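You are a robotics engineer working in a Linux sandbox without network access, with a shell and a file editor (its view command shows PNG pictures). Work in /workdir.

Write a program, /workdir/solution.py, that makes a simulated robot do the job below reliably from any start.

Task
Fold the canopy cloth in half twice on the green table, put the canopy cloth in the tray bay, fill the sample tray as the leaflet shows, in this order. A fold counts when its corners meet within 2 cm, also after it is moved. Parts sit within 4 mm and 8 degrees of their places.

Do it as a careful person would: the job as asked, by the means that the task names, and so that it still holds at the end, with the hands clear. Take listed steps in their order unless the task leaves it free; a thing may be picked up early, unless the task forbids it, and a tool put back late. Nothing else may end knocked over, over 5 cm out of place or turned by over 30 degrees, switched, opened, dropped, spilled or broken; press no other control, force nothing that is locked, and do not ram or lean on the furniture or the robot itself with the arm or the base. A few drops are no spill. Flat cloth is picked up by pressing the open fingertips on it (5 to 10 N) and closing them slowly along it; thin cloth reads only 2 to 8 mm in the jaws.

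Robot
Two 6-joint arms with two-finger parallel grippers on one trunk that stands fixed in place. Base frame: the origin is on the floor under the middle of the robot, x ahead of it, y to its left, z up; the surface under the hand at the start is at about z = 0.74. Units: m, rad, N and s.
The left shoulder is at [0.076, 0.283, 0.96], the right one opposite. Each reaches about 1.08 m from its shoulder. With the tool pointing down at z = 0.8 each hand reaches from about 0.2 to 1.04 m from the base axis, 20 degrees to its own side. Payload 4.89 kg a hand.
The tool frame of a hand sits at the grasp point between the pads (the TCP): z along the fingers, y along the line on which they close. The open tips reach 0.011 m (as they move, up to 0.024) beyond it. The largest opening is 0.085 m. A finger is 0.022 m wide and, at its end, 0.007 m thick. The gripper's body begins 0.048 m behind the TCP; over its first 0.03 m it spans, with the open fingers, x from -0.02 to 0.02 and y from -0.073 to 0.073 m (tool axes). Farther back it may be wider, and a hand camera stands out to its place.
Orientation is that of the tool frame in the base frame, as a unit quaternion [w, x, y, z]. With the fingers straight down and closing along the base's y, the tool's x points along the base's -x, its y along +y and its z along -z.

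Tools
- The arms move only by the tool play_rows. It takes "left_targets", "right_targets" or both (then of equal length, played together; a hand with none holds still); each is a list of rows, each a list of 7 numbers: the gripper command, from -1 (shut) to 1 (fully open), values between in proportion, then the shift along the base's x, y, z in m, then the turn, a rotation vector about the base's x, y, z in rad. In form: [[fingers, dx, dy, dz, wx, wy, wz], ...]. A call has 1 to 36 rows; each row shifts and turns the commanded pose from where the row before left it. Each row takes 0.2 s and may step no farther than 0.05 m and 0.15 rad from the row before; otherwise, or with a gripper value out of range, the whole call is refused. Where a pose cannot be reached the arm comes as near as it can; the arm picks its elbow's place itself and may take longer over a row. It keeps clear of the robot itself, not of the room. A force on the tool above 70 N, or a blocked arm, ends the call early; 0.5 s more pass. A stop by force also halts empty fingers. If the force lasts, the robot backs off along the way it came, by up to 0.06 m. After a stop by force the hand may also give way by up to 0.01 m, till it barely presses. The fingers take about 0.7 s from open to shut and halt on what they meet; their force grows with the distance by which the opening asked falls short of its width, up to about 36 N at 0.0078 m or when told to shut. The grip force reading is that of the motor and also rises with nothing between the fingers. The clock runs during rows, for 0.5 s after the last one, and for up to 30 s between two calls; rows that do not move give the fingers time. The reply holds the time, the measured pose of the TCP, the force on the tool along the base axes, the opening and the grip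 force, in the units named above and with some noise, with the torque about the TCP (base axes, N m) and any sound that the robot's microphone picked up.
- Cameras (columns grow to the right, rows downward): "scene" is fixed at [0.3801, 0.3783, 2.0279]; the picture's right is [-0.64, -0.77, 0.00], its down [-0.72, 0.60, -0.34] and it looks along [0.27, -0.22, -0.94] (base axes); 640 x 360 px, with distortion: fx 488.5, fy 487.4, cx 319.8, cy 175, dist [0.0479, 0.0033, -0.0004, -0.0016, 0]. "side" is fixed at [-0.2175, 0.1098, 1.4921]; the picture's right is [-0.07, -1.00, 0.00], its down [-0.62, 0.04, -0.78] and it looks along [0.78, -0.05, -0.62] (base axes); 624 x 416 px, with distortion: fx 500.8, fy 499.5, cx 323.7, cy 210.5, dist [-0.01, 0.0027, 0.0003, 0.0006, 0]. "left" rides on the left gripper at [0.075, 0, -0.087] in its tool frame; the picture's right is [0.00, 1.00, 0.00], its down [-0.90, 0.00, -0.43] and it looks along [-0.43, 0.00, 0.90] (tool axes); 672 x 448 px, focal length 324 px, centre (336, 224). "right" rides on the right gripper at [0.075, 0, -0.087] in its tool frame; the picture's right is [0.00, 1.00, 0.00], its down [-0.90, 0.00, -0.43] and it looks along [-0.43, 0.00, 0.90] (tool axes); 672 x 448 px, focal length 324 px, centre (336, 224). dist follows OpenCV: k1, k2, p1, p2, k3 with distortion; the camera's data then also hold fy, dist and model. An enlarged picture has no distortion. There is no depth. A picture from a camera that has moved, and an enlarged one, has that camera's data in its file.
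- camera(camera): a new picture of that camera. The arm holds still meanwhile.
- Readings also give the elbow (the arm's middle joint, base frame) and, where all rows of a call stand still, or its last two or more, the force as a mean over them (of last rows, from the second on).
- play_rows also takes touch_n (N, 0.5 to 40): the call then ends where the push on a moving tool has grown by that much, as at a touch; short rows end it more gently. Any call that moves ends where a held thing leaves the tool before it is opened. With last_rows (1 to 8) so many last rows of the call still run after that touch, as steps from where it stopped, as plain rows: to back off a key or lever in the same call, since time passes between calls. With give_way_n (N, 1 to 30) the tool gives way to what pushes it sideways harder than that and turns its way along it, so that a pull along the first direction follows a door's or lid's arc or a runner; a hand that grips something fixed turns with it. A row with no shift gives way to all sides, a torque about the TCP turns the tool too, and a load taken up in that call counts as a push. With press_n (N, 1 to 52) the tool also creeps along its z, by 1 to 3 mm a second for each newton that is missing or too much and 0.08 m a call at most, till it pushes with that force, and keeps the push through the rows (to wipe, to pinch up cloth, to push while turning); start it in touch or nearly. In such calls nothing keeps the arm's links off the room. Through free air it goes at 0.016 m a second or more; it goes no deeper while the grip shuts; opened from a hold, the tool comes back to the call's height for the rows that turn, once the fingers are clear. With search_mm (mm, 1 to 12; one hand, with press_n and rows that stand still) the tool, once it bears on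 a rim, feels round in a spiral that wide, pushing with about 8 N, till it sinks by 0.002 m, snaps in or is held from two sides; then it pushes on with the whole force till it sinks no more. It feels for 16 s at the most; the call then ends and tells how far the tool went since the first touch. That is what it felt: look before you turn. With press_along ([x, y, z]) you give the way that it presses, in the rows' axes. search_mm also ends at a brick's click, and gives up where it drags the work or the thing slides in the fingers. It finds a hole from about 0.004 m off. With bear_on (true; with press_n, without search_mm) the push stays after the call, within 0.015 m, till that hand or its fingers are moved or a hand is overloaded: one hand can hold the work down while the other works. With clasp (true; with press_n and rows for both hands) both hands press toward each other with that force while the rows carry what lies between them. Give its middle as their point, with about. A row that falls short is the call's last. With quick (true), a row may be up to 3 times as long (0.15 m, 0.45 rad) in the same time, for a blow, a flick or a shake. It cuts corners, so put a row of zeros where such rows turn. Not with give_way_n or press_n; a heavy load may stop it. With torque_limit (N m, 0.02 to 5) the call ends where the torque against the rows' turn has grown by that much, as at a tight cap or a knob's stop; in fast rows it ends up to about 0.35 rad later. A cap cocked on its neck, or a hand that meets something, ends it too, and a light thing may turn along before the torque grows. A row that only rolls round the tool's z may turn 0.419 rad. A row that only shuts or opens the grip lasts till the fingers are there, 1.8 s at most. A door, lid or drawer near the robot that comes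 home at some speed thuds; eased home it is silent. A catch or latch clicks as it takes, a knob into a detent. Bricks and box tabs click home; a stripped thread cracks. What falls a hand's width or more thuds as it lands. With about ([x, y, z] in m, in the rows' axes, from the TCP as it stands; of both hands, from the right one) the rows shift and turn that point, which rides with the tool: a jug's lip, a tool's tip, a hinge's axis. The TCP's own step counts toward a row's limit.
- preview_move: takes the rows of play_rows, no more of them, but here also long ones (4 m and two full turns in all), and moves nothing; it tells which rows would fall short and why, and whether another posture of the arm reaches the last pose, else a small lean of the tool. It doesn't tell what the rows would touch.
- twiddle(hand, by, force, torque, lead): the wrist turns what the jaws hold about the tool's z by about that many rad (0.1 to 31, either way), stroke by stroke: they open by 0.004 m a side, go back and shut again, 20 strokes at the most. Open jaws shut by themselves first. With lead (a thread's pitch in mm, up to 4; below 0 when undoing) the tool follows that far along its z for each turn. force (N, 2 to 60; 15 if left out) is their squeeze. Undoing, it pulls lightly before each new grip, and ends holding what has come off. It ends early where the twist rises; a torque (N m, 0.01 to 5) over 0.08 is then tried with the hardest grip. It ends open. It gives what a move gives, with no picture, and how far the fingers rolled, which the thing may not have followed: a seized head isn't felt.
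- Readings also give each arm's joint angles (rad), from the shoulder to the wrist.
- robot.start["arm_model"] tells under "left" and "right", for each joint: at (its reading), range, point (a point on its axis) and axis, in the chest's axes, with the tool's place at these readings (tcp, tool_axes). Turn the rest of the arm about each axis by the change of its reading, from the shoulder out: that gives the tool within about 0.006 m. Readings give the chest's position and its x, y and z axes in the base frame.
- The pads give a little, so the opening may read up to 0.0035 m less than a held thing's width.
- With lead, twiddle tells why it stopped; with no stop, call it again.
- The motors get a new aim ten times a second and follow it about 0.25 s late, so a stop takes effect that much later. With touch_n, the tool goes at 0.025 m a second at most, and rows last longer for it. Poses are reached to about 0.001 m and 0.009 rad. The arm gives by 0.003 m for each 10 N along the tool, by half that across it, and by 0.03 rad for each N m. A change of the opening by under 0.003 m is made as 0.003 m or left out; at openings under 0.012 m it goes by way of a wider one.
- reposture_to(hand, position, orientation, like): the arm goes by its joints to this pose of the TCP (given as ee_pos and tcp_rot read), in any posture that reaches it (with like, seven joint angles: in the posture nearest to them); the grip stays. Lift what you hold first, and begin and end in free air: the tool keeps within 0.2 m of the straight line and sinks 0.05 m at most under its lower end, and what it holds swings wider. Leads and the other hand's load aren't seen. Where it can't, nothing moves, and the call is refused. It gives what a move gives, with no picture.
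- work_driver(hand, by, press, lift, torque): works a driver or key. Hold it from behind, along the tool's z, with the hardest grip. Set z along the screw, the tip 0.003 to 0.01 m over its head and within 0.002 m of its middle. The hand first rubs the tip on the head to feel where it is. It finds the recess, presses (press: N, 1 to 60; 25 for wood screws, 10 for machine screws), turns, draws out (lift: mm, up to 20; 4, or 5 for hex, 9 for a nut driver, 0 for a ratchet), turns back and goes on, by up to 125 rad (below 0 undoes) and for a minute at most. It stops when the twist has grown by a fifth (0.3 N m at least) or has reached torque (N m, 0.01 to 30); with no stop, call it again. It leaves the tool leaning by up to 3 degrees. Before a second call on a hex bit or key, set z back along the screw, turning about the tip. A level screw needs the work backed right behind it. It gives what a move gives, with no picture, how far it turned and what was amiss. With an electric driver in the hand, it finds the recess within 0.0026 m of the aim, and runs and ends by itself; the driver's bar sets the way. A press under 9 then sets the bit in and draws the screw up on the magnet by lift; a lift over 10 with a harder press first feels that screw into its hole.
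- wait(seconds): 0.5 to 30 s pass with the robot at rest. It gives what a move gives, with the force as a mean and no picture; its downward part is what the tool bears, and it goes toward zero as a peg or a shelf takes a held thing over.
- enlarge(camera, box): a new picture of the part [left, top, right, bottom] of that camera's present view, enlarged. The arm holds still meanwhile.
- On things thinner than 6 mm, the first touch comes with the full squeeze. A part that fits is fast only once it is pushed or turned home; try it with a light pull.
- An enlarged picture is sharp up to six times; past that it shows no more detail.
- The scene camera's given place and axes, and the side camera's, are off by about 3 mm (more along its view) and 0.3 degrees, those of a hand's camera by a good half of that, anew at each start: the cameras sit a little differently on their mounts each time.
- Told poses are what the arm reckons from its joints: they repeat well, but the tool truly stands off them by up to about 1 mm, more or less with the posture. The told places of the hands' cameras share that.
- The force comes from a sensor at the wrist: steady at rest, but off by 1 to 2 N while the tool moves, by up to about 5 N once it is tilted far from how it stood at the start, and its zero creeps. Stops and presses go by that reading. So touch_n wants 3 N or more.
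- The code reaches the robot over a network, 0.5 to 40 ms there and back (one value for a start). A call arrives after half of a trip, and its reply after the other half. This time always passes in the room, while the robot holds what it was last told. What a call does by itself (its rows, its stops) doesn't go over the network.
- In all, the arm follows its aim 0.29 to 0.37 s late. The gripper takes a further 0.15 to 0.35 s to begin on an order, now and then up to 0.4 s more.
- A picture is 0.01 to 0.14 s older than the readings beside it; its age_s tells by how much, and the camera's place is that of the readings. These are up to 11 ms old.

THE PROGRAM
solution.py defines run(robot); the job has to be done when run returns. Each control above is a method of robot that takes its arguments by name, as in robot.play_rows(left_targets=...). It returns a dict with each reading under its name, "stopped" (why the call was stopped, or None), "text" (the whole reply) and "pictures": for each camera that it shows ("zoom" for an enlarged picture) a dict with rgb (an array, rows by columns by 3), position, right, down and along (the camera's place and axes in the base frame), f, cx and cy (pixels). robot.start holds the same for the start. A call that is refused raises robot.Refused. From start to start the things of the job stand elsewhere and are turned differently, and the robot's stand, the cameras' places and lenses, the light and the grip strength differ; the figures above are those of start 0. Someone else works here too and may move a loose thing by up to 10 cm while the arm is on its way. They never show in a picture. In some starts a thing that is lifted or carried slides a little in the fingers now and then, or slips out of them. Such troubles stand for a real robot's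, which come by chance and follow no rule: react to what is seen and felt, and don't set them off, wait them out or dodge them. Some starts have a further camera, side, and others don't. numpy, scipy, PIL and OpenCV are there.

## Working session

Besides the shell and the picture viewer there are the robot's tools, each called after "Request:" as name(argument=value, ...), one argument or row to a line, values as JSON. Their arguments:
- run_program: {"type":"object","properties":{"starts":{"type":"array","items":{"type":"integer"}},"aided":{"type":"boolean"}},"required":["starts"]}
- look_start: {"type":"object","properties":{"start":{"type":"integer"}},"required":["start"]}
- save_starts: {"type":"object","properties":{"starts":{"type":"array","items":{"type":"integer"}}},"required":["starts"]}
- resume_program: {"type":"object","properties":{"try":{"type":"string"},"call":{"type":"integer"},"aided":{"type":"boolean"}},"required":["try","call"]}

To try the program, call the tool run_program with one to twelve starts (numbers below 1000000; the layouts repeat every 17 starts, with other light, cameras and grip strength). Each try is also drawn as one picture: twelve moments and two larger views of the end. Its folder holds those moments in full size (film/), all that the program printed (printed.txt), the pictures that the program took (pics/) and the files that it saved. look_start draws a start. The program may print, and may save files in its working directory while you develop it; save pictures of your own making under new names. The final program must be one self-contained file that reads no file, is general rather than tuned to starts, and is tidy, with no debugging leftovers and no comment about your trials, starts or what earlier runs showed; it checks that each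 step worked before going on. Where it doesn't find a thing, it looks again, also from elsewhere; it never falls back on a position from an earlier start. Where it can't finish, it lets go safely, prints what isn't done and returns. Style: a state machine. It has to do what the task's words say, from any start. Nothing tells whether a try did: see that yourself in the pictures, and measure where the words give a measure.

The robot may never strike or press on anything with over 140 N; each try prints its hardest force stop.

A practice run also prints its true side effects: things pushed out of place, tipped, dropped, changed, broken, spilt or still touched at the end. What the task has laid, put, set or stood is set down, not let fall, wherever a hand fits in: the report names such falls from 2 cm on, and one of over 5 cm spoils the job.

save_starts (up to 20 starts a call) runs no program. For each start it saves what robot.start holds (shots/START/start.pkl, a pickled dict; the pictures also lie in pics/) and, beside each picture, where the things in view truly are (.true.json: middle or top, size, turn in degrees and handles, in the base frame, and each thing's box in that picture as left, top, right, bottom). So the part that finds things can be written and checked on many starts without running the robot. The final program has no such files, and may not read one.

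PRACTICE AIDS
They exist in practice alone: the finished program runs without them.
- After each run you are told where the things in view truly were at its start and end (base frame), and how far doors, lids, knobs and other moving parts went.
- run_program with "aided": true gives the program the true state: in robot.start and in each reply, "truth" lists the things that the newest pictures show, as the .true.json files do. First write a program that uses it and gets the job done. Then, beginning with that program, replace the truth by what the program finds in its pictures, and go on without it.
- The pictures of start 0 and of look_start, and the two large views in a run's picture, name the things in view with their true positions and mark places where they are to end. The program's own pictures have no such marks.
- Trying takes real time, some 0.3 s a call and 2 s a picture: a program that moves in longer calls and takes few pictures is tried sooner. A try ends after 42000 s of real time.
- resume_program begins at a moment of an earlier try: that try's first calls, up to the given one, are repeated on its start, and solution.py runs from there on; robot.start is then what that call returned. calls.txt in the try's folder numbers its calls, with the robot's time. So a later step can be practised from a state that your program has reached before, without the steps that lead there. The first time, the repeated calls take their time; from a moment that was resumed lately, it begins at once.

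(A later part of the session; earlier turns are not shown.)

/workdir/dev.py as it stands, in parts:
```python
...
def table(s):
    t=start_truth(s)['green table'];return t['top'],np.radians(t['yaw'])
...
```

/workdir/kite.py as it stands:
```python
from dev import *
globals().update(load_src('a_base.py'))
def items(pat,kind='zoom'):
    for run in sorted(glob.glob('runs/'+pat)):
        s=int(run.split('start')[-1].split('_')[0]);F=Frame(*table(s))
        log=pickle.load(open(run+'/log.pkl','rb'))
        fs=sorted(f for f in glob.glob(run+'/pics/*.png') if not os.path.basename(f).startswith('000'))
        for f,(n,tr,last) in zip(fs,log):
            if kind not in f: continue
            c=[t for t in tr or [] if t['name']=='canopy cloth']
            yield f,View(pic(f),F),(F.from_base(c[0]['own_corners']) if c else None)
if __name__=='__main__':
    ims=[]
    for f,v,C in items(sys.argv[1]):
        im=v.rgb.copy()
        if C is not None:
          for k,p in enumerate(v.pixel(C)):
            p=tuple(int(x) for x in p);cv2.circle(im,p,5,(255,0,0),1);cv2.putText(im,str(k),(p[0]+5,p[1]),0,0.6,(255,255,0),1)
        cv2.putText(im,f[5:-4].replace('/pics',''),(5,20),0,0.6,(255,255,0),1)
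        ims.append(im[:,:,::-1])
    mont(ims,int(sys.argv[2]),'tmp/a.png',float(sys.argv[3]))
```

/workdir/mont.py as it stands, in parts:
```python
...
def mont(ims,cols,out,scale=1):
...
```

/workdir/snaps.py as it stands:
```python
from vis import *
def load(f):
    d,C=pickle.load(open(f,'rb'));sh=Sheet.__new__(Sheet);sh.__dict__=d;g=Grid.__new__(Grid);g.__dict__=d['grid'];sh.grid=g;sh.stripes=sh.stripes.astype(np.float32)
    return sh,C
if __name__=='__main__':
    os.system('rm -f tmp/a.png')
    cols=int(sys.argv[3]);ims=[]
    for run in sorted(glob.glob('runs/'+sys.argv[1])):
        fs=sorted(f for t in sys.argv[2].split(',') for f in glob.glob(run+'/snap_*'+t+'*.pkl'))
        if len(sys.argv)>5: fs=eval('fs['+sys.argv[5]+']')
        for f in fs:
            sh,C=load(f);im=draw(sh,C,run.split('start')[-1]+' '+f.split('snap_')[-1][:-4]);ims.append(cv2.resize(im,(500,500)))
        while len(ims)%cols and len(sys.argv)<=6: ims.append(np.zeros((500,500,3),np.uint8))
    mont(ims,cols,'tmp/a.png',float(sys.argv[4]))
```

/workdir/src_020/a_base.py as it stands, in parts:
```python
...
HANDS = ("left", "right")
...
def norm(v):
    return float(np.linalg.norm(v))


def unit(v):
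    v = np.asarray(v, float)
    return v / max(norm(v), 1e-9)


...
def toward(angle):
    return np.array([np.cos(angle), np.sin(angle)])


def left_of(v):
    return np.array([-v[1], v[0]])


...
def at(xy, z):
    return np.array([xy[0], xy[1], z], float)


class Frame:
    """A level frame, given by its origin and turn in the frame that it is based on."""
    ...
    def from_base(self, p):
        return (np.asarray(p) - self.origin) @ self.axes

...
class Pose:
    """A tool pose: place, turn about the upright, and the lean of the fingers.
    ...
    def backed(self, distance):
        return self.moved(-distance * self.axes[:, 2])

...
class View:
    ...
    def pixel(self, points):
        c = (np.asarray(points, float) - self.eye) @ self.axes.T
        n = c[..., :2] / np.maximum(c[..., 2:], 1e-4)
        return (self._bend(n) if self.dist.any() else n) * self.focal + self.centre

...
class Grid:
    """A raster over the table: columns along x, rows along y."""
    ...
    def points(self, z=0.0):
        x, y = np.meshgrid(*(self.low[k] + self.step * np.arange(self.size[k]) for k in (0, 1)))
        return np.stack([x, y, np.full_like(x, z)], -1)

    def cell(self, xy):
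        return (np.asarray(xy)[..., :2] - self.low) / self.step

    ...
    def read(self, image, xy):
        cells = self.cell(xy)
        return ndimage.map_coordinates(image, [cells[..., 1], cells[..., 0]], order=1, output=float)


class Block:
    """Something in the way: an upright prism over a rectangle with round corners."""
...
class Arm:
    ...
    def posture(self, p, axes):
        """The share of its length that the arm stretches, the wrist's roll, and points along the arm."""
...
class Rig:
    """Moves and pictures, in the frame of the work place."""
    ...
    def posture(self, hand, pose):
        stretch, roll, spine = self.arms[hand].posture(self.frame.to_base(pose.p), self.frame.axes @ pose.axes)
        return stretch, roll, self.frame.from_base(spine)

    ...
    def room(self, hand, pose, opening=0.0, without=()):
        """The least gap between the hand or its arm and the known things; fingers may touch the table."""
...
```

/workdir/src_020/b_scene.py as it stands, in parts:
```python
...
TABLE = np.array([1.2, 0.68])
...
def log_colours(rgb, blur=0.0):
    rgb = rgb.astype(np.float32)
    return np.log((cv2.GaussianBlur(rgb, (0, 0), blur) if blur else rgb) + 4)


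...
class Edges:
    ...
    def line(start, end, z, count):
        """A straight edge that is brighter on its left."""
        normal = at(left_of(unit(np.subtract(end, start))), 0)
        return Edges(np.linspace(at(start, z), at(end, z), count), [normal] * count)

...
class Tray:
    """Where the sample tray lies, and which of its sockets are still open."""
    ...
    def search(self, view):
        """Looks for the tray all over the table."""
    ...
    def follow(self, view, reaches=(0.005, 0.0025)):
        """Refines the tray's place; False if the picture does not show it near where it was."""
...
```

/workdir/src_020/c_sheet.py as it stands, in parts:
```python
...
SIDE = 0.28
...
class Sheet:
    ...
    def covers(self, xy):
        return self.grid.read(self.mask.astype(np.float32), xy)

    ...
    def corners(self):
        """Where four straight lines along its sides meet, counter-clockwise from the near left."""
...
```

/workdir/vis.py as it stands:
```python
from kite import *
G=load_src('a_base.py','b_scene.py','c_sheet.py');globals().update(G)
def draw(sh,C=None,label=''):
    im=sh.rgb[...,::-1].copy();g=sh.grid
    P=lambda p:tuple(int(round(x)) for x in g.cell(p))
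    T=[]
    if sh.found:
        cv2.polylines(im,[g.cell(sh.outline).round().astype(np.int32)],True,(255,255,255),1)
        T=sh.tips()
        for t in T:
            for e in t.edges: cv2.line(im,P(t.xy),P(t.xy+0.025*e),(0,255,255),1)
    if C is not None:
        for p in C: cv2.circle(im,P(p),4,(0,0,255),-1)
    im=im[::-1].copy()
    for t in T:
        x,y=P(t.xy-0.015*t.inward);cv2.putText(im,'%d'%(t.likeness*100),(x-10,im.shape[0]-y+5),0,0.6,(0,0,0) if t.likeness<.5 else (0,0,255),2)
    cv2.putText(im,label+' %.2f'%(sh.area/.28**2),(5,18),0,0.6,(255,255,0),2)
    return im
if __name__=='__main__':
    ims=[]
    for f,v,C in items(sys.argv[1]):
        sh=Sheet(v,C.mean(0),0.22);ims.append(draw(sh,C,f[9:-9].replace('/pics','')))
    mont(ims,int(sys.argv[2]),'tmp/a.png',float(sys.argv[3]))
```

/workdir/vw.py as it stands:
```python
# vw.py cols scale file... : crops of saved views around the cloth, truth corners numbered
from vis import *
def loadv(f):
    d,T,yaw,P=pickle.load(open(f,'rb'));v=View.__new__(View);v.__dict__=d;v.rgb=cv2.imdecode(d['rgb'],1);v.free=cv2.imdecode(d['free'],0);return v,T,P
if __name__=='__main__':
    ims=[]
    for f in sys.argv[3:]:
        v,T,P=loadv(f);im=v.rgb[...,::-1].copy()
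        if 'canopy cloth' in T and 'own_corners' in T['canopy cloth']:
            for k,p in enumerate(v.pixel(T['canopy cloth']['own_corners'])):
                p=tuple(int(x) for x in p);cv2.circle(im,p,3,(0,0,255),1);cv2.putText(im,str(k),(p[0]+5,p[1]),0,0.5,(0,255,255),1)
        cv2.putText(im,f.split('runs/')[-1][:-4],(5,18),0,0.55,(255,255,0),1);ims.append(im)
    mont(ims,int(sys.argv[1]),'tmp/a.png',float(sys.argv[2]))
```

View /workdir/tmp/b.png

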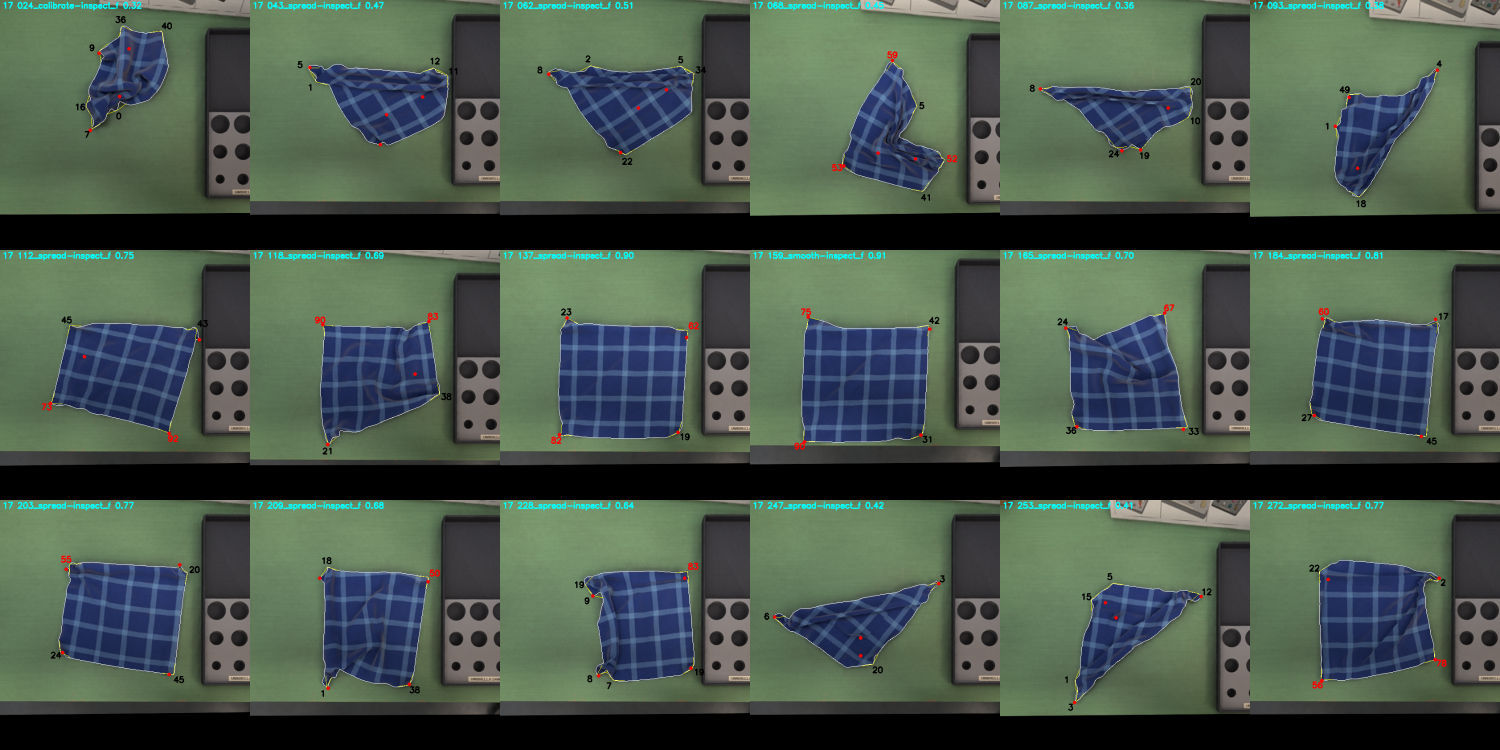

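View /workdir/tmp/a.png

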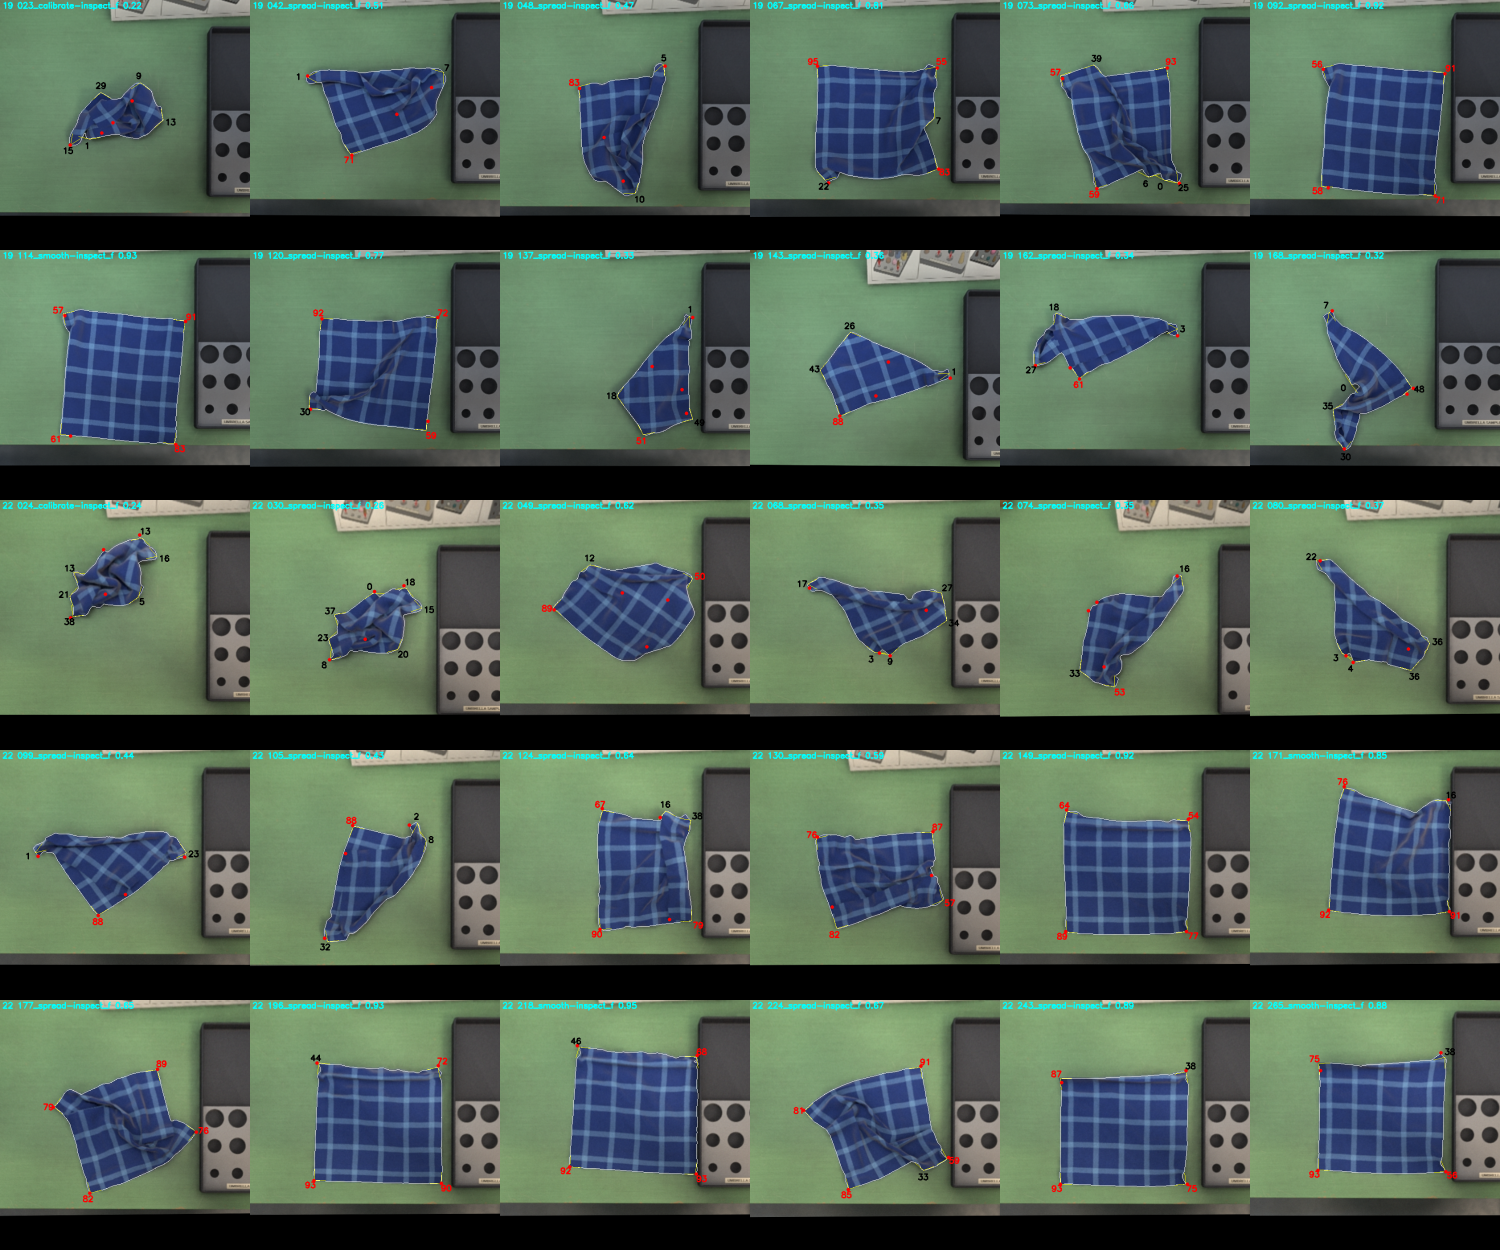

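```bash
cd /workdir && cat dev.py; cat fake.py | head -40; cat > t3.py <<'E'
from vis import *
class R: pass
for n in (0,1,3,7,8,9,14,15,16,5,2,10,13,4,11,6,12):
    r=R();r.start=pickle.load(open(f'shots/{n}/start.pkl','rb'));rig=Rig(r);rig.frame=Frame(*table(n));rig.blocks['table']=Block((0,0),TABLE,0.)
    s='%2d L%s R%s '%(n,*[rig.frame.from_base(rig.arms[h].root)[:2].round(2) for h in HANDS])
    for h,x in (('left',-.17),('right',.07)):
        s+=' |'+h[0]
        for sk in ((0,) if h=='left' else (0,.4,.8)):
            d=toward(np.pi/2+sk);p=Pose([x,-.345,.004],np.pi+sk,1.35*d);p=p.backed(.0235);st,ro,sp=rig.posture(h,p);s+=' %.2f/%.1f/%d'%(st,ro,rig.room(h,p,.045)*1000)
    print(s)
E
python3 t3.py
```

```text
import json,glob,pickle,sys,os,cv2,numpy as np
from mont import mont
np.set_printoptions(precision=3,suppress=True,linewidth=200)
def load_src(*names):
    g={}
    for n in names: exec(compile(open('/workdir/src/'+n).read(),n,'exec'),g)
    return g
def pic(png):
    d=json.load(open(png[:-4]+'.json'));d['rgb']=cv2.imread(png)[:,:,::-1].copy();return d
def start_truth(s):
    T={}
    for f in glob.glob(f'/workdir/shots/{s%17}/pics/*.true.json'):
        for t in json.load(open(f))['things']: T[t['name']]=t
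    return T
def table(s):
    t=start_truth(s)['green table'];return t['top'],np.radians(t['yaw'])
def save(im,name='a'): cv2.imwrite(f'/workdir/tmp/{name}.png',im[:,:,::-1] if im.ndim==3 else im)
# kinematic stand-in for the robot: catches crashes before a real try
from dev import *
from scipy.spatial.transform import Rotation as R
class Refused(Exception): pass
class Fake:
    Refused=Refused
    def __init__(s,n,render):
        s.start=pickle.load(open(f'/workdir/shots/{n}/start.pkl','rb'));s.start['truth']=list(start_truth(n).values());s.st={k:v for k,v in s.start.items() if k not in('pictures','truth','arm_model')};s.render=render;s.st['text']=''
    def out(s,**k): return dict(s.st,stopped=None,**k)
    def play_rows(s,left_targets=None,right_targets=None,**k):
        for h,rows in (('left',left_targets),('right',right_targets)):
            if rows is None: continue
            assert 1<=len(rows)<=36
            p=np.array(s.st[h+'_ee_pos']);w,x,y,z=s.st[h+'_tcp_rot'];r=R.from_quat([x,y,z,w])
            for row in rows:
                assert k.get('quick') or np.linalg.norm(row[1:4])<=0.05 and np.linalg.norm(row[4:])<=0.15,row
                f=0.4 if 'touch_n' in k else 1
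                p=p+f*np.array(row[1:4]);r=R.from_rotvec(row[4:])*r;s.st[h+'_width']=max((row[0]+1)/2*0.085,0.002)
            x,y,z,w=r.as_quat();s.st[h+'_tcp_rot']=[w,x,y,z];s.st[h+'_ee_pos']=list(p)
        s.st['time']+=0.2*len(left_targets or right_targets)+0.5
        return s.out()
    def wait(s,seconds): return s.out()
    def shot(s,h,box=None):
        p=np.array(s.st[h+'_ee_pos']);w,x,y,z=s.st[h+'_tcp_rot'];r=R.from_quat([x,y,z,w])
        d=dict(position=p+r.apply([.075,0,-.087]),right=r.apply([0,1,0]),down=r.apply([-.902,0,-.431]),along=r.apply([-.431,0,.902]),f=324.,cx=336.,cy=224.)
        if box is not None:
            k=672/(box[2]-box[0]);d.update(f=324*k,cx=(336-box[0])*k,cy=(224-box[1])*k)
        d['rgb']=np.zeros((448,672,3),np.uint8);d['rgb']=s.render(d);return d
    def camera(s,camera):
        return s.out(pictures={camera:s.shot(camera) if camera in('left','right') else s.start['pictures'][camera]})
    def enlarge(s,camera,box): return s.out(pictures={'zoom':s.shot(camera,box) if camera in('left','right') else s.start['pictures'][camera]})
if __name__=='__main__':
    g={};exec(compile(open('/workdir/solution.py').read(),'solution.py','exec'),g)
    import kite
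    L=list(kite.items('007*'));os.chdir('/workdir/tmp')
    for n,i in zip(map(int,sys.argv[1:]),(1,4,9,14,0,3)):
        F=g['Frame'](*table(n));src=L[i][1]
        if os.environ.get('PIC'): f='/workdir/'+os.environ['PIC'];src=g['View'](pic(f),g['Frame'](*table(int(f.split('start')[1].split('/')[0]))))
        def render(d):
            v=g['View'](d,F);u=np.stack(np.meshgrid(np.arange(672),np.arange(448)),-1);P=v.ground(u)
 0 L[ 0.42 -0.79] R[ 1.01 -0.2 ]  |l 0.67/0.4/51 |r 1.17/-0.9/51 1.04/0.5/1 1.00/1.2/-41
 1 L[ 0.42 -0.79] R[ 1.01 -0.2 ]  |l 0.67/0.4/51 |r 1.17/-0.9/51 1.04/0.5/1 1.00/1.2/-41
 3 L[ 0.42 -0.79] R[ 1.01 -0.2 ]  |l 0.67/0.4/51 |r 1.17/-0.9/51 1.04/0.5/1 1.00/1.2/-41
 7 L[ 0.42 -0.79] R[ 1.01 -0.2 ]  |l 0.67/0.4/51 |r 1.17/-0.9/51 1.04/0.5/1 1.00/1.2/-41
 8 L[ 0.42 -0.79] R[ 1.01 -0.2 ]  |l 0.67/0.4/51 |r 1.17/-0.9/51 1.04/0.5/1 1.00/1.2/-41
 9 L[ 0.42 -0.79] R[ 1.01 -0.2 ]  |l 0.67/0.4/51 |r 1.17/-0.9/51 1.04/0.5/1 1.00/1.2/-41
14 L[ 0.42 -0.79] R[ 1.01 -0.2 ]  |l 0.67/0.4/51 |r 1.17/-0.9/51 1.04/0.5/1 1.00/1.2/-41
15 L[ 0.42 -0.79] R[ 1.01 -0.2 ]  |l 0.67/0.4/51 |r 1.17/-0.9/51 1.04/0.5/1 1.00/1.2/-41
16 L[ 0.42 -0.79] R[ 1.01 -0.2 ]  |l 0.67/0.4/51 |r 1.17/-0.9/51 1.04/0.5/1 1.00/1.2/-41
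 5 L[ 0.47 -0.74] R[ 1.06 -0.15]  |l 0.69/0.0/51 |r 1.26/-1.0/51 1.11/0.4/3 1.07/1.2/-48
 2 L[-0.31 -0.88] R[ 0.53 -0.88]  |l 0.44/1.6/51 |r 0.67/1.4/51 0.61/1.5/41 0.58/1.7/21
10 L[-0.31 -0.88] R[ 0.53 -0.88]  |l 0.44/1.6/51 |r 0.67/1.4/51 0.61/1.5/41 0.58/1.7/21
13 L[-0.31 -0.88] R[ 0.53 -0.88]  |l 0.44/1.6/51 |r 0.67/1.4/51 0.61/1.5/41 0.58/1.7/21
 4 L[-0.26 -0.88] R[ 0.58 -0.88]  |l 0.42/1.5/51 |r 0.72/1.3/51 0.65/1.5/41 0.62/1.6/21
11 L[-0.26 -0.88] R[ 0.58 -0.88]  |l 0.42/1.5/51 |r 0.72/1.3/51 0.65/1.5/41 0.62/1.6/21
 6 L[-0.36 -0.88] R[ 0.48 -0.88]  |l 0.47/1.6/51 |r 0.63/1.4/51 0.57/1.6/41 0.55/1.7/21
12 L[-0.36 -0.88] R[ 0.48 -0.88]  |l 0.47/1.6/51 |r 0.63/1.4/51 0.57/1.6/41 0.55/1.7/21
```

```bash
cd /workdir && cat > t4.py <<'E'
from snaps import *
import re
ims=[]
for run in sorted(glob.glob('runs/'+sys.argv[1])):
    L=open(run+'/notes.txt').read().split('\n')
    for i,l in enumerate(L):
        if 'SNAP spread' in l and float(re.search(r'area([\d.]+)',l)[1])>.83:
            n=int(l.split()[0]);u=[x for x in L[i-8:i] if 'press_n' in x]
            sh,C=load(glob.glob(run+'/snap_%03d*'%n)[0])
            lab=' '.join(x.split()[2]+':'+('across' if float(re.search(r'\[\s*(\S+)\s+(\S+)',x)[2])<-52 else 'along') for x in u)
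            im=sh.rgb[...,::-1].copy()
            for p in C: cv2.circle(im,tuple(int(round(x)) for x in sh.grid.cell(p)),2,(0,0,255),-1)
            x,y=sh.grid.cell([sh.middle[0],sh.middle[1]+.135]).astype(int);im=cv2.resize(im[y-55:y+30,x-165:x+165][::-1],None,fx=1.55,fy=1.55,interpolation=cv2.INTER_CUBIC)
            im=np.clip(im*1.5,0,255).astype(np.uint8);cv2.putText(im,'%s/%d %s'%(run.split('start')[1],n,lab),(120,16),0,.55,(0,0,255),2);ims.append(im)
mont(ims,3,'tmp/a.png')
E
python3 t4.py '021*'
```

```text
(no output)
```

View /workdir/tmp/a.png

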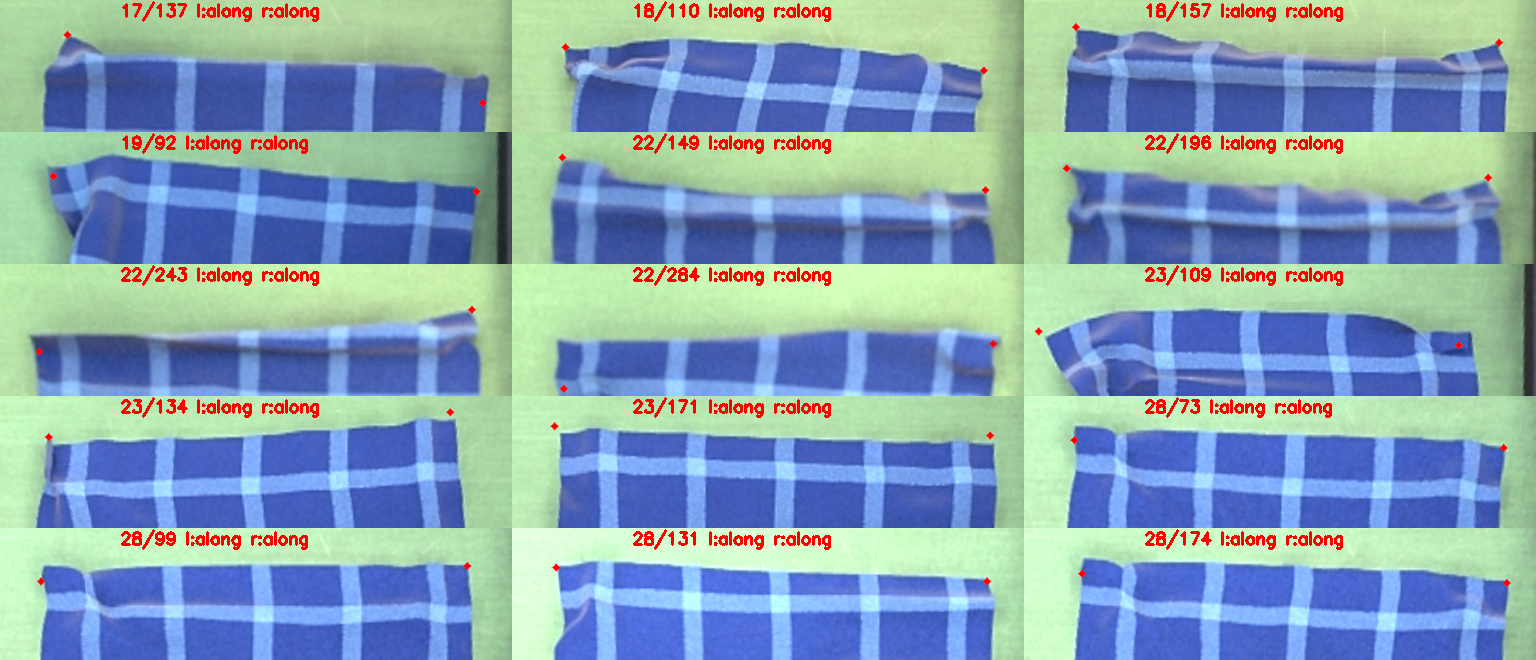

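```bash
cd /workdir && cat > t5.py <<'E'
from snaps import *
from vw import loadv
for run in sorted(glob.glob('runs/'+sys.argv[1])):
    for f in sorted(glob.glob(run+'/snap_*')):
        sh,C=load(f)
        if sh.found and sh.area>.9*SIDE**2:
            K=sh.corners();o=[]
            for k in K:
                c=C[np.linalg.norm(C[:,:2]-k,axis=1).argmin()];o.append('(%3.0f %3.0f z%2.0f)'%(*(1000*(k-c[:2])),c[2]*1000))
            v,T,P=loadv(glob.glob(run+'/view_'+f.split('snap_')[1][:3]+'*')[0])
            t=Tray();t.frame=Frame(at(T['sample tray']['centre'],0),0);ok=t.follow(v,(.008,.004))
            print(f[9:25],*o,'tray',ok,((t.frame.origin-T['sample tray']['centre'])[:2]*1000).round(1),'eye',v.eye.round(2))
E
python3 t5.py '021*'; grep -h -A1 "STATE inspect_flat {" runs/021*/notes.txt | grep STATE | cut -c1-220
```

```text
start17/snap_159 ( -8  -4 z 1) (  6 -10 z22) ( -2   1 z 1) ( -8 -23 z 2) tray True [0.7 0.1] eye [-0.04 -0.3   0.58]
start18/snap_157 (  0  -5 z 1) (  0  -1 z 3) (  4 -18 z 1) ( -4  -3 z 1) tray True [-0.2  0.9] eye [-0.03 -0.29  0.59]
start18/snap_179 (  2  -3 z 1) ( -1  -0 z 3) ( -0  -9 z 1) ( -1  -1 z 4) tray True [-0.1  1.3] eye [-0.03 -0.3   0.59]
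start19/snap_092 (-16   3 z 1) ( -7  -3 z 3) (  0   1 z 7) ( 13  15 z14) tray True [-1.9  1.4] eye [-0.05 -0.3   0.59]
start19/snap_114 (-22   4 z 1) ( -5  -2 z 2) ( -1   1 z 6) ( 13  15 z16) tray True [-1.6  1.4] eye [-0.04 -0.31  0.59]
start22/snap_149 (  2  -6 z 4) (  1  -4 z14) (  8  -8 z 1) ( -8 -14 z 1) tray True [0.8 0.2] eye [-0.02 -0.29  0.59]
start22/snap_196 ( -1  -0 z 1) (  1  -2 z 1) (  8 -19 z 1) (  3  -2 z 8) tray True [0.7 0.2] eye [-0.02 -0.29  0.59]
start22/snap_218 ( -0  -0 z 1) (  1  -2 z 1) (  0  -5 z 1) (  0  -3 z 9) tray True [0.4 0. ] eye [-0.02 -0.29  0.59]
start23/snap_134 (  1  -0 z 1) (  5  -9 z 1) (  7  -7 z 1) (-11  -7 z13) tray True [ 2.5 -2.8] eye [-0.06 -0.3   0.59]
start23/snap_146 (  6  -3 z 1) (  7 -10 z 1) ( 11  -8 z 1) ( -5 -18 z11) tray True [ 1.7 -1.9] eye [-0.08 -0.3   0.59]
start23/snap_171 (  3 -11 z11) (  2  -5 z 1) (  7  -7 z 1) (  6  -3 z 1) tray True [ 2.6 -3. ] eye [-0.06 -0.3   0.59]
start23/snap_183 (  9  -6 z11) (  3  -2 z 1) (  7  -5 z 1) (  9  -2 z 1) tray True [ 2.2 -2.4] eye [-0.07 -0.3   0.59]
start28/snap_073 (-13  -8 z12) ( -1  -2 z 7) ( -3   4 z 1) ( -2   7 z 5) tray True [0.9 2.4] eye [-0.05 -0.27  0.59]
start28/snap_080 ( -7  -2 z11) ( -2  -2 z 7) ( -3   4 z 1) ( -1   7 z 5) tray True [0.4 2. ] eye [-0.05 -0.27  0.59]
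start28/snap_099 ( -6  -4 z11) ( -1  -4 z 7) (  2   1 z 1) (  1   8 z 3) tray True [0.7 1.9] eye [-0.05 -0.27  0.59]
start28/snap_106 ( -6  -2 z11) ( -1  -3 z 7) (  2   1 z 1) (  2   8 z 3) tray True [0.9 2.2] eye [-0.05 -0.27  0.59]
start28/snap_131 (-14  -0 z 1) (  2  -8 z11) (  5   1 z 1) (  2   4 z 2) tray True [1.1 2.3] eye [-0.05 -0.27  0.59]
start28/snap_143 (-10  17 z 2) (  3  -7 z11) (  9   0 z 1) (  3   3 z 1) tray True [0.4 2. ] eye [-0.06 -0.27  0.59]
start28/snap_174 ( -7  -3 z11) ( -2  -7 z 1) ( -1   4 z 2) ( -0   9 z 5) tray True [0.8 2.3] eye [-0.05 -0.27  0.59]
start28/snap_186 ( -7  -1 z11) ( -3  -5 z 1) ( -1   4 z 2) (  0  10 z 5) tray True [0.6 2.4] eye [-0.05 -0.28  0.59]
21 29 STATE inspect_flat {'left': array([ 0.   ,  0.001,  0.002, -0.002,  0.001,  0.   ]), 'right': array([-0.002,  0.   , -0.003,  0.002, -0.003, -0.001])}
21 28 STATE inspect_flat {'left': array([-0.001,  0.003, -0.001,  0.   , -0.002, -0.   ]), 'right': array([-0.   ,  0.002, -0.002,  0.005,  0.   , -0.   ])}
21 33 STATE inspect_flat {'left': array([ 0.   ,  0.   , -0.003,  0.   ,  0.001,  0.   ]), 'right': array([ 0.001, -0.001,  0.   ,  0.   ,  0.003,  0.   ])}
21 28 STATE inspect_flat {'left': array([-0.001,  0.002, -0.001,  0.   , -0.001, -0.   ]), 'right': array([ 0.001,  0.001,  0.001,  0.001,  0.001, -0.   ])}
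21 32 STATE inspect_flat {'left': array([ 0.001,  0.001, -0.003, -0.003,  0.002, -0.001]), 'right': array([-0.002,  0.003,  0.001, -0.003, -0.002,  0.001])}
21 32 STATE inspect_flat {'left': array([ 0.001, -0.   , -0.   ,  0.004,  0.002,  0.   ]), 'right': array([-0.001,  0.   ,  0.002,  0.004, -0.003, -0.001])}
```

```bash
cd /workdir && for p in 17/137 18/157 22/149 22/196 22/243 23/171 28/174; do s=${p%/*}; n=${p#*/}; echo $p; grep -B10 "^$n .*SNAP" runs/021_start$s/notes.txt | grep -E "touch_n|press_n" | cut -c1-70 | tail -4 | paste - - ; done
```

```text
17/137
130 304 l [-192.  -70.    4.] F[ 2. -0.  3.] w2.4 ['touch_n']	131 305 r [ 74. -70.   4.] F[-0.  1.  3.] w2.0 ['touch_n']
132 308 l [-192.  -47.    5.] F[-0. -1.  1.] w46.4 ['press_n', 'press_	133 310 r [ 76. -47.   3.] F[ 0. -0.  5.] w46.4 ['press_n', 'press_alo
18/157
150 332 l [-180.  -62.    4.] F[ 1. -0.  2.] w2.5 ['touch_n']	151 334 r [ 77. -62.   3.] F[-2. -0.  2.] w1.9 ['touch_n']
152 336 l [-180.  -39.    4.] F[0. 0. 1.] w45.9 ['press_n', 'press_alo	153 339 r [ 78. -39.   3.] F[-1. -1.  1.] w45.9 ['press_n', 'press_alo
22/149
142 325 l [-176.  -62.    4.] F[2. 0. 1.] w2.1 ['touch_n']	143 327 r [ 77. -62.   7.] F[-2. -0.  2.] w2.1 ['touch_n']
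144 329 l [-175.  -39.    4.] F[ 1. -1.  2.] w46.0 ['press_n', 'press_	145 331 r [ 79. -39.   5.] F[-1. -0.  1.] w46.3 ['press_n', 'press_alo
22/196
189 438 l [-176.  -62.    5.] F[3. 0. 0.] w1.6 ['touch_n']	190 440 r [ 77. -62.   6.] F[-2.  0.  1.] w2.3 ['touch_n']
191 442 l [-176.  -39.    5.] F[0. 0. 1.] w46.0 ['press_n', 'press_alo	192 444 r [ 78. -39.   5.] F[-0. -0.  1.] w46.0 ['press_n', 'press_alo
22/243
236 551 l [-187.  -68.    4.] F[1. 0. 1.] w2.1 ['touch_n']	237 553 r [ 77. -66.   6.] F[-2.  0.  2.] w2.1 ['touch_n']
238 555 l [-186.  -45.    5.] F[ 0. -0.  1.] w46.0 ['press_n', 'press_	239 557 r [ 79. -44.   6.] F[-1. -1.  1.] w46.8 ['press_n', 'press_alo
23/171
164 373 l [-162.  -41.    1.] F[1. 1. 1.] w2.3 ['touch_n']	165 375 r [ 43. -41.   4.] F[-1.  1.  1.] w2.0 ['touch_n']
166 377 l [-186.  -41.   -0.] F[-1.  0.  3.] w46.4 ['press_n', 'press_	167 380 r [ 67. -42.   3.] F[-2.  1.  3.] w46.4 ['press_n', 'press_alo
28/174
167 377 l [-148.  -42.    3.] F[1. 0. 3.] w2.4 ['touch_n']	168 378 r [ 43. -42.   8.] F[-3.  0.  2.] w1.9 ['touch_n']
169 381 l [-170.  -42.    2.] F[1. 0. 2.] w45.6 ['press_n', 'press_alo	170 383 r [ 66. -42.   7.] F[-2. -1.  3.] w46.1 ['press_n', 'press_alo
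```

```bash
cd /workdir && cat > t6.py <<'E'
from snaps import *
from scipy import ndimage as N
# spectrum of the stripes' and outline's curvature: kinks repeat at the mesh pitch
acc=0;n=0
for f in glob.glob('runs/021*/snap_*'):
    sh,C=load(f)
    if not sh.found or sh.area<.6*SIDE**2: continue
    b=log_colours(sh.rgb,.8);b=(b[...,2]-b[...,1]).astype(np.float32)
    o=sh.outline;t=np.roll(o,-3,0)-np.roll(o,3,0);nn=t@[[0,1],[-1,0]];nn/=np.linalg.norm(nn,axis=1)[:,None]
    st=np.linspace(-.003,.003,13);v=sh.grid.read(b,o[:,None]+st[:,None]*nn[:,None]);v=(v-v[:,:1])/(v[:,-1:]-v[:,:1]+1e-6)
    o=o+nn*((.5-np.clip(v,0,1).mean(1))*.006)[:,None]
    for c in C:
        if c[2]>.004: continue
        k=np.linalg.norm(o-c[:2],axis=1).argmin()
        if norm(o[k]-c[:2])>.005: continue
        for s in (1,-1):
            p=o[(k+s*np.arange(150))%len(o)];d=N.gaussian_filter1d(p,2,axis=0,order=1);a=np.unwrap(np.arctan2(d[:,1],d[:,0]));acc=acc+np.minimum(np.abs(np.gradient(a)),.03);n+=1
a=acc/n;print(n);a=a[8:140]-N.gaussian_filter1d(a[8:140],10)
for P in np.arange(12,32,1.): print(P,round(abs((a*np.exp(2j*np.pi*np.arange(8,140)/P)).sum())*1000,1),end=' | ')
print();print((acc/n*1000)[5:110].round().astype(int))
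E
python3 t6.py
```

```text
252
12.0 15.3 | 13.0 13.6 | 14.0 5.7 | 15.0 8.8 | 16.0 9.9 | 17.0 13.3 | 18.0 19.0 | 19.0 20.7 | 20.0 15.7 | 21.0 10.8 | 22.0 9.4 | 23.0 8.4 | 24.0 10.1 | 25.0 15.1 | 26.0 19.3 | 27.0 20.6 | 28.0 18.6 | 29.0 14.4 | 30.0 9.2 | 31.0 5.7 | 
[22 18 15 15 15 16 17 16 16 15 15 16 17 17 17 18 18 18 18 18 16 16 16 17 17 17 17 17 17 16 16 15 15 16 15 15 14 15 14 14 14 13 12 12 12 12 12 12 13 13 13 13 13 13 12 12 12 11 11 11 12 12 12 12 12 12
 12 12 12 12 13 13 13 13 13 13 13 12 12 13 13 12 12 12 12 11 11 12 12 11 10 10 11 11 11 11 10 10 10 10 10 11 11 11 10]
```

```bash
cd /workdir && python3 - <<'E'
from vw import *
ims=[]
for f in ('runs/021_start18/view_157_left.pkl','runs/021_start23/view_232_left.pkl'):
    v,T,P=loadv(f);C=T['canopy cloth']['own_corners']
    g=Grid([-.22,-.1],[.12,.02],.00025) if '157' in f else Grid([-.17,-.31],[.17,-.13],.00025)
    im=cv2.remap(v.rgb,*[a.astype(np.float32) for a in np.moveaxis(v.pixel(g.points(.003)),-1,0)],cv2.INTER_CUBIC)[::-1,:,::-1]
    im=np.clip(im*1.6,0,255).astype(np.uint8).copy()
    for x in range(0,im.shape[1],80): cv2.line(im,(x,0),(x,12),(0,0,255),1)
    ims.append(im)
cv2.imwrite('tmp/a.png',np.vstack(ims))
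E
```

```text
(no output)
```

View /workdir/tmp/a.png

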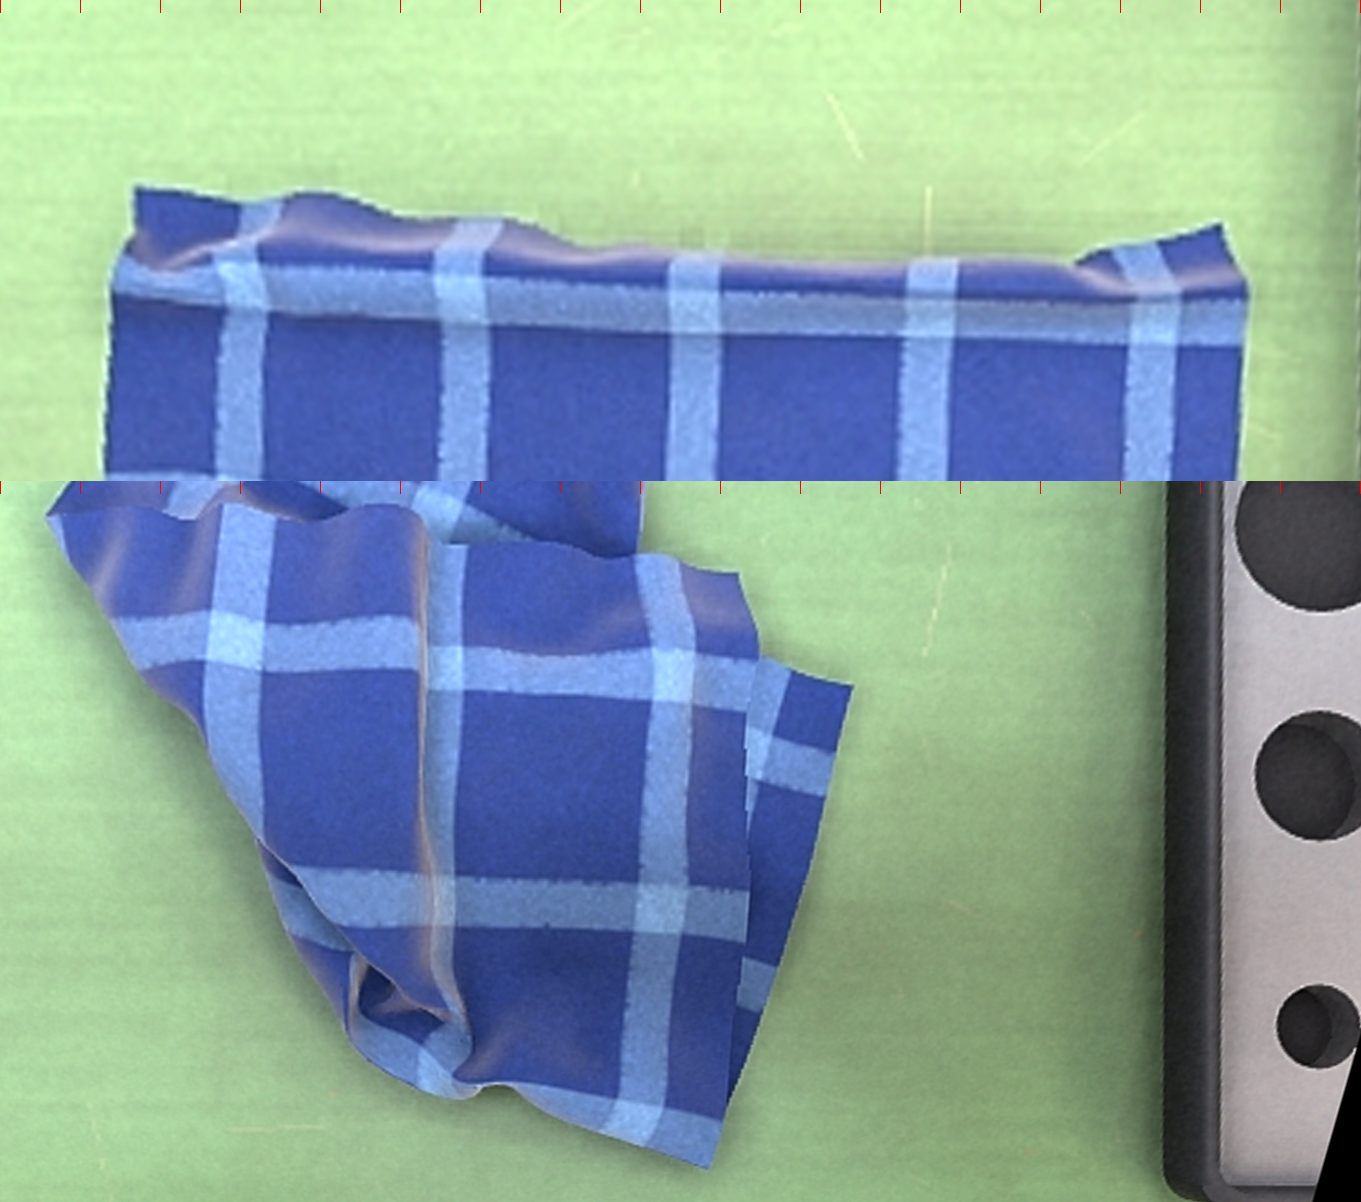

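```bash
cd /workdir && cat > t7.py <<'E'
import glob,re,sys
for run in sorted(glob.glob('runs/'+sys.argv[1])):
    T=open(run+'/notes.txt').read().split('STATE ')
    for b in T:
        if b.startswith('spread') and b.count('press_n')>=2:
            L=[l for l in b.split('\n')[1:] if ' w' in l and '!' not in l]
            i=[k for k,l in enumerate(L) if 'press_n' in l][1]
            W=lambda l:'/'.join(re.findall(r' w([\d.]+)',l))
            s=[l for l in L[i+1:i+6] if 'touch_n' in l]
            if any(float(x)<.7 for l in L[i+1:i+6] for x in re.findall(r' w([\d.]+)',l)): print(run[9:],L[0].split()[0],[W(l) for l in L[i+1:i+6]],re.findall(r'F\[.*?\]',s[0]) if s else '')
E
python3 t7.py '021*'; cat > t8.py <<'E'
from snaps import *
def stripe_at(sh,xy,way):
    steps=np.arange(-.056,.0565,.001);pts=xy+steps[:,None,None]*way+np.arange(-.01,.0105,.002)[None,:,None]*left_of(way)
    z=(sh.grid.read(sh.stripes,pts).mean(1)*np.hanning(len(steps)))@np.exp(2j*np.pi*steps/.056);return np.angle(z)/2/np.pi*.056
for f in sorted(glob.glob('runs/021*/snap_*')):
    sh,C=load(f)
    if sh.found and sh.area>.96*SIDE**2:
        K=sh.corners();o=[]
        for a,b,c in ((0,3,1),(1,2,0),(0,1,3),(3,2,0)):
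            way=unit(K[b]-K[a]);ins=unit(K[c]-K[a])*.02
            o.append('%5.1f %5.1f |'%(1000*stripe_at(sh,K[a]+.14*way+ins,way),1000*stripe_at(sh,K[b]-.14*way+ins,way)))
        print(f[9:25],*o)
E
python3 t8.py
```

```text
start18 50 ['0.0/1.5', '0.0/1.5', '0.0/1.5', '0.0/1.5', '1.5'] ['F[-1. -1.  1.]']
start18 259 ['4.0/0.0', '4.0/0.0', '4.0/0.0', '4.0/0.0', '4.0'] ['F[0. 1. 1.]']
start18 282 ['0.0/0.0', '0.0/0.0', '36.0/36.0', '36.0/36.0'] 
start19 121 ['0.0/1.9', '0.0/1.9', '0.0/1.9', '0.0/1.9', '1.9'] ['F[0. 0. 0.]']
start23 24 ['0.0/2.0', '0.0/2.0', '0.0/2.0', '0.0/2.0', '2.0'] ['F[-0.  1.  1.]']
start18/snap_179  -1.5  -3.0 |  -2.5   0.6 |   5.3   2.7 |   5.9   4.6 |
start23/snap_134  -6.9   0.2 |  -2.1  -3.1 |   2.0   6.9 |   1.0   3.6 |
start23/snap_171   1.1  13.4 |   8.1   6.7 |  -0.5   4.5 |   3.3   1.2 |
start23/snap_183  -4.3   8.8 |   6.5   6.3 |  -6.1   3.9 |   0.8   0.8 |
start28/snap_073  -4.2   3.9 |  -3.9  -4.0 |   4.7   4.2 |   4.4   7.9 |
start28/snap_080  -3.5   3.7 |  -3.8  -4.7 |   5.8   4.1 |   3.0   7.8 |
start28/snap_099  -3.3   6.5 |  -1.8  -4.6 |   4.3   1.9 |   2.2   6.4 |
start28/snap_106  -4.0   5.4 |  -1.8  -4.0 |   5.1   2.2 |   1.9   6.4 |
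start28/snap_131   4.0  10.8 |  10.0  13.7 |   1.5   5.7 |   2.3   1.3 |
start28/snap_174  -2.7   2.3 |  -1.8  -2.1 |   6.7  10.0 |   2.9   9.1 |
start28/snap_186  -3.3   2.9 |  -0.5  -2.5 |   6.5   8.0 |   2.2   9.3 |
```

```bash
cd /workdir && cat > t8.py <<'E'
from snaps import *
from scipy.signal import find_peaks
for f in ['runs/021_start18/snap_179*','runs/021_start28/snap_080*','runs/021_start23/snap_171*']:
    sh,C=load(glob.glob(f)[0]);K=sh.corners()
    for a,b,c,d in ((0,3,1,2),(0,1,3,2)):
        for t in (.2,.4,.6,.8):
            A=K[a]+t*(K[c]-K[a]);B=K[b]+t*(K[d]-K[b]);way=unit(B-A);steps=np.arange(-.02,.3,.0005)
            pts=A+steps[:,None,None]*way+np.arange(-.008,.0085,.002)[None,:,None]*left_of(way)
            m=sh.covers(pts).mean(1)>.5;e0,e1=steps[m][[0,-1]];p=ndimage.gaussian_filter1d(sh.grid.read(sh.stripes,pts).mean(1),7);k=[i for i in find_peaks(p,prominence=.05)[0] if e0+.008<steps[i]<e1-.008]
            print(f[9:25],'y' if b==3 else 'x',((np.append(steps[k],e1)-e0)*1000).round(1))
E
python3 t8.py
```

```text
start18/snap_179 y [ 22.   78.5 136.  193.  250.5 281.5]
start18/snap_179 y [ 21.5  78.  135.5 192.  249.5 280.5]
start18/snap_179 y [ 22.   78.5 136.  192.5 250.  279. ]
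start18/snap_179 y [ 22.   79.  137.  193.5 250.  278. ]
start18/snap_179 x [ 32.5  89.5 146.5 203.5 260.  283. ]
start18/snap_179 x [ 33.5  89.5 146.5 203.5 260.  282. ]
start18/snap_179 x [ 33.5  89.  146.5 204.5 260.5 282.5]
start18/snap_179 x [ 33.   89.  146.  203.5 259.5 282. ]
start28/snap_080 y [ 21.   77.  134.  191.  244.  274.5]
start28/snap_080 y [ 21.   78.5 134.  189.5 245.5 277.5]
start28/snap_080 y [ 21.   77.5 133.  189.  245.  278.5]
start28/snap_080 y [ 22.   78.  134.5 190.5 246.  279. ]
start28/snap_080 x [ 32.5  89.  145.  202.5 259.  280.5]
start28/snap_080 x [ 32.   87.5 143.5 201.  257.5 278.5]
start28/snap_080 x [ 32.5  87.5 144.  200.5 256.5 279. ]
start28/snap_080 x [ 31.   86.  142.5 199.  255.5 277. ]
start23/snap_171 y [ 31.5  85.5 140.5 195.5 249.  270. ]
start23/snap_171 y [ 33.5  89.  143.5 198.  253.5 274.5]
start23/snap_171 y [ 34.   90.5 147.5 200.5 256.  277. ]
start23/snap_171 y [ 33.5  90.  147.  204.  258.  279.5]
start23/snap_171 x [ 31.5  86.5 140.5 197.5 254.5 277.5]
start23/snap_171 x [ 33.5  90.  144.5 199.  256.  278. ]
start23/snap_171 x [ 33.5  89.  146.  202.  257.5 279.5]
start23/snap_171 x [ 32.5  88.5 145.  202.5 258.5 280.5]
```

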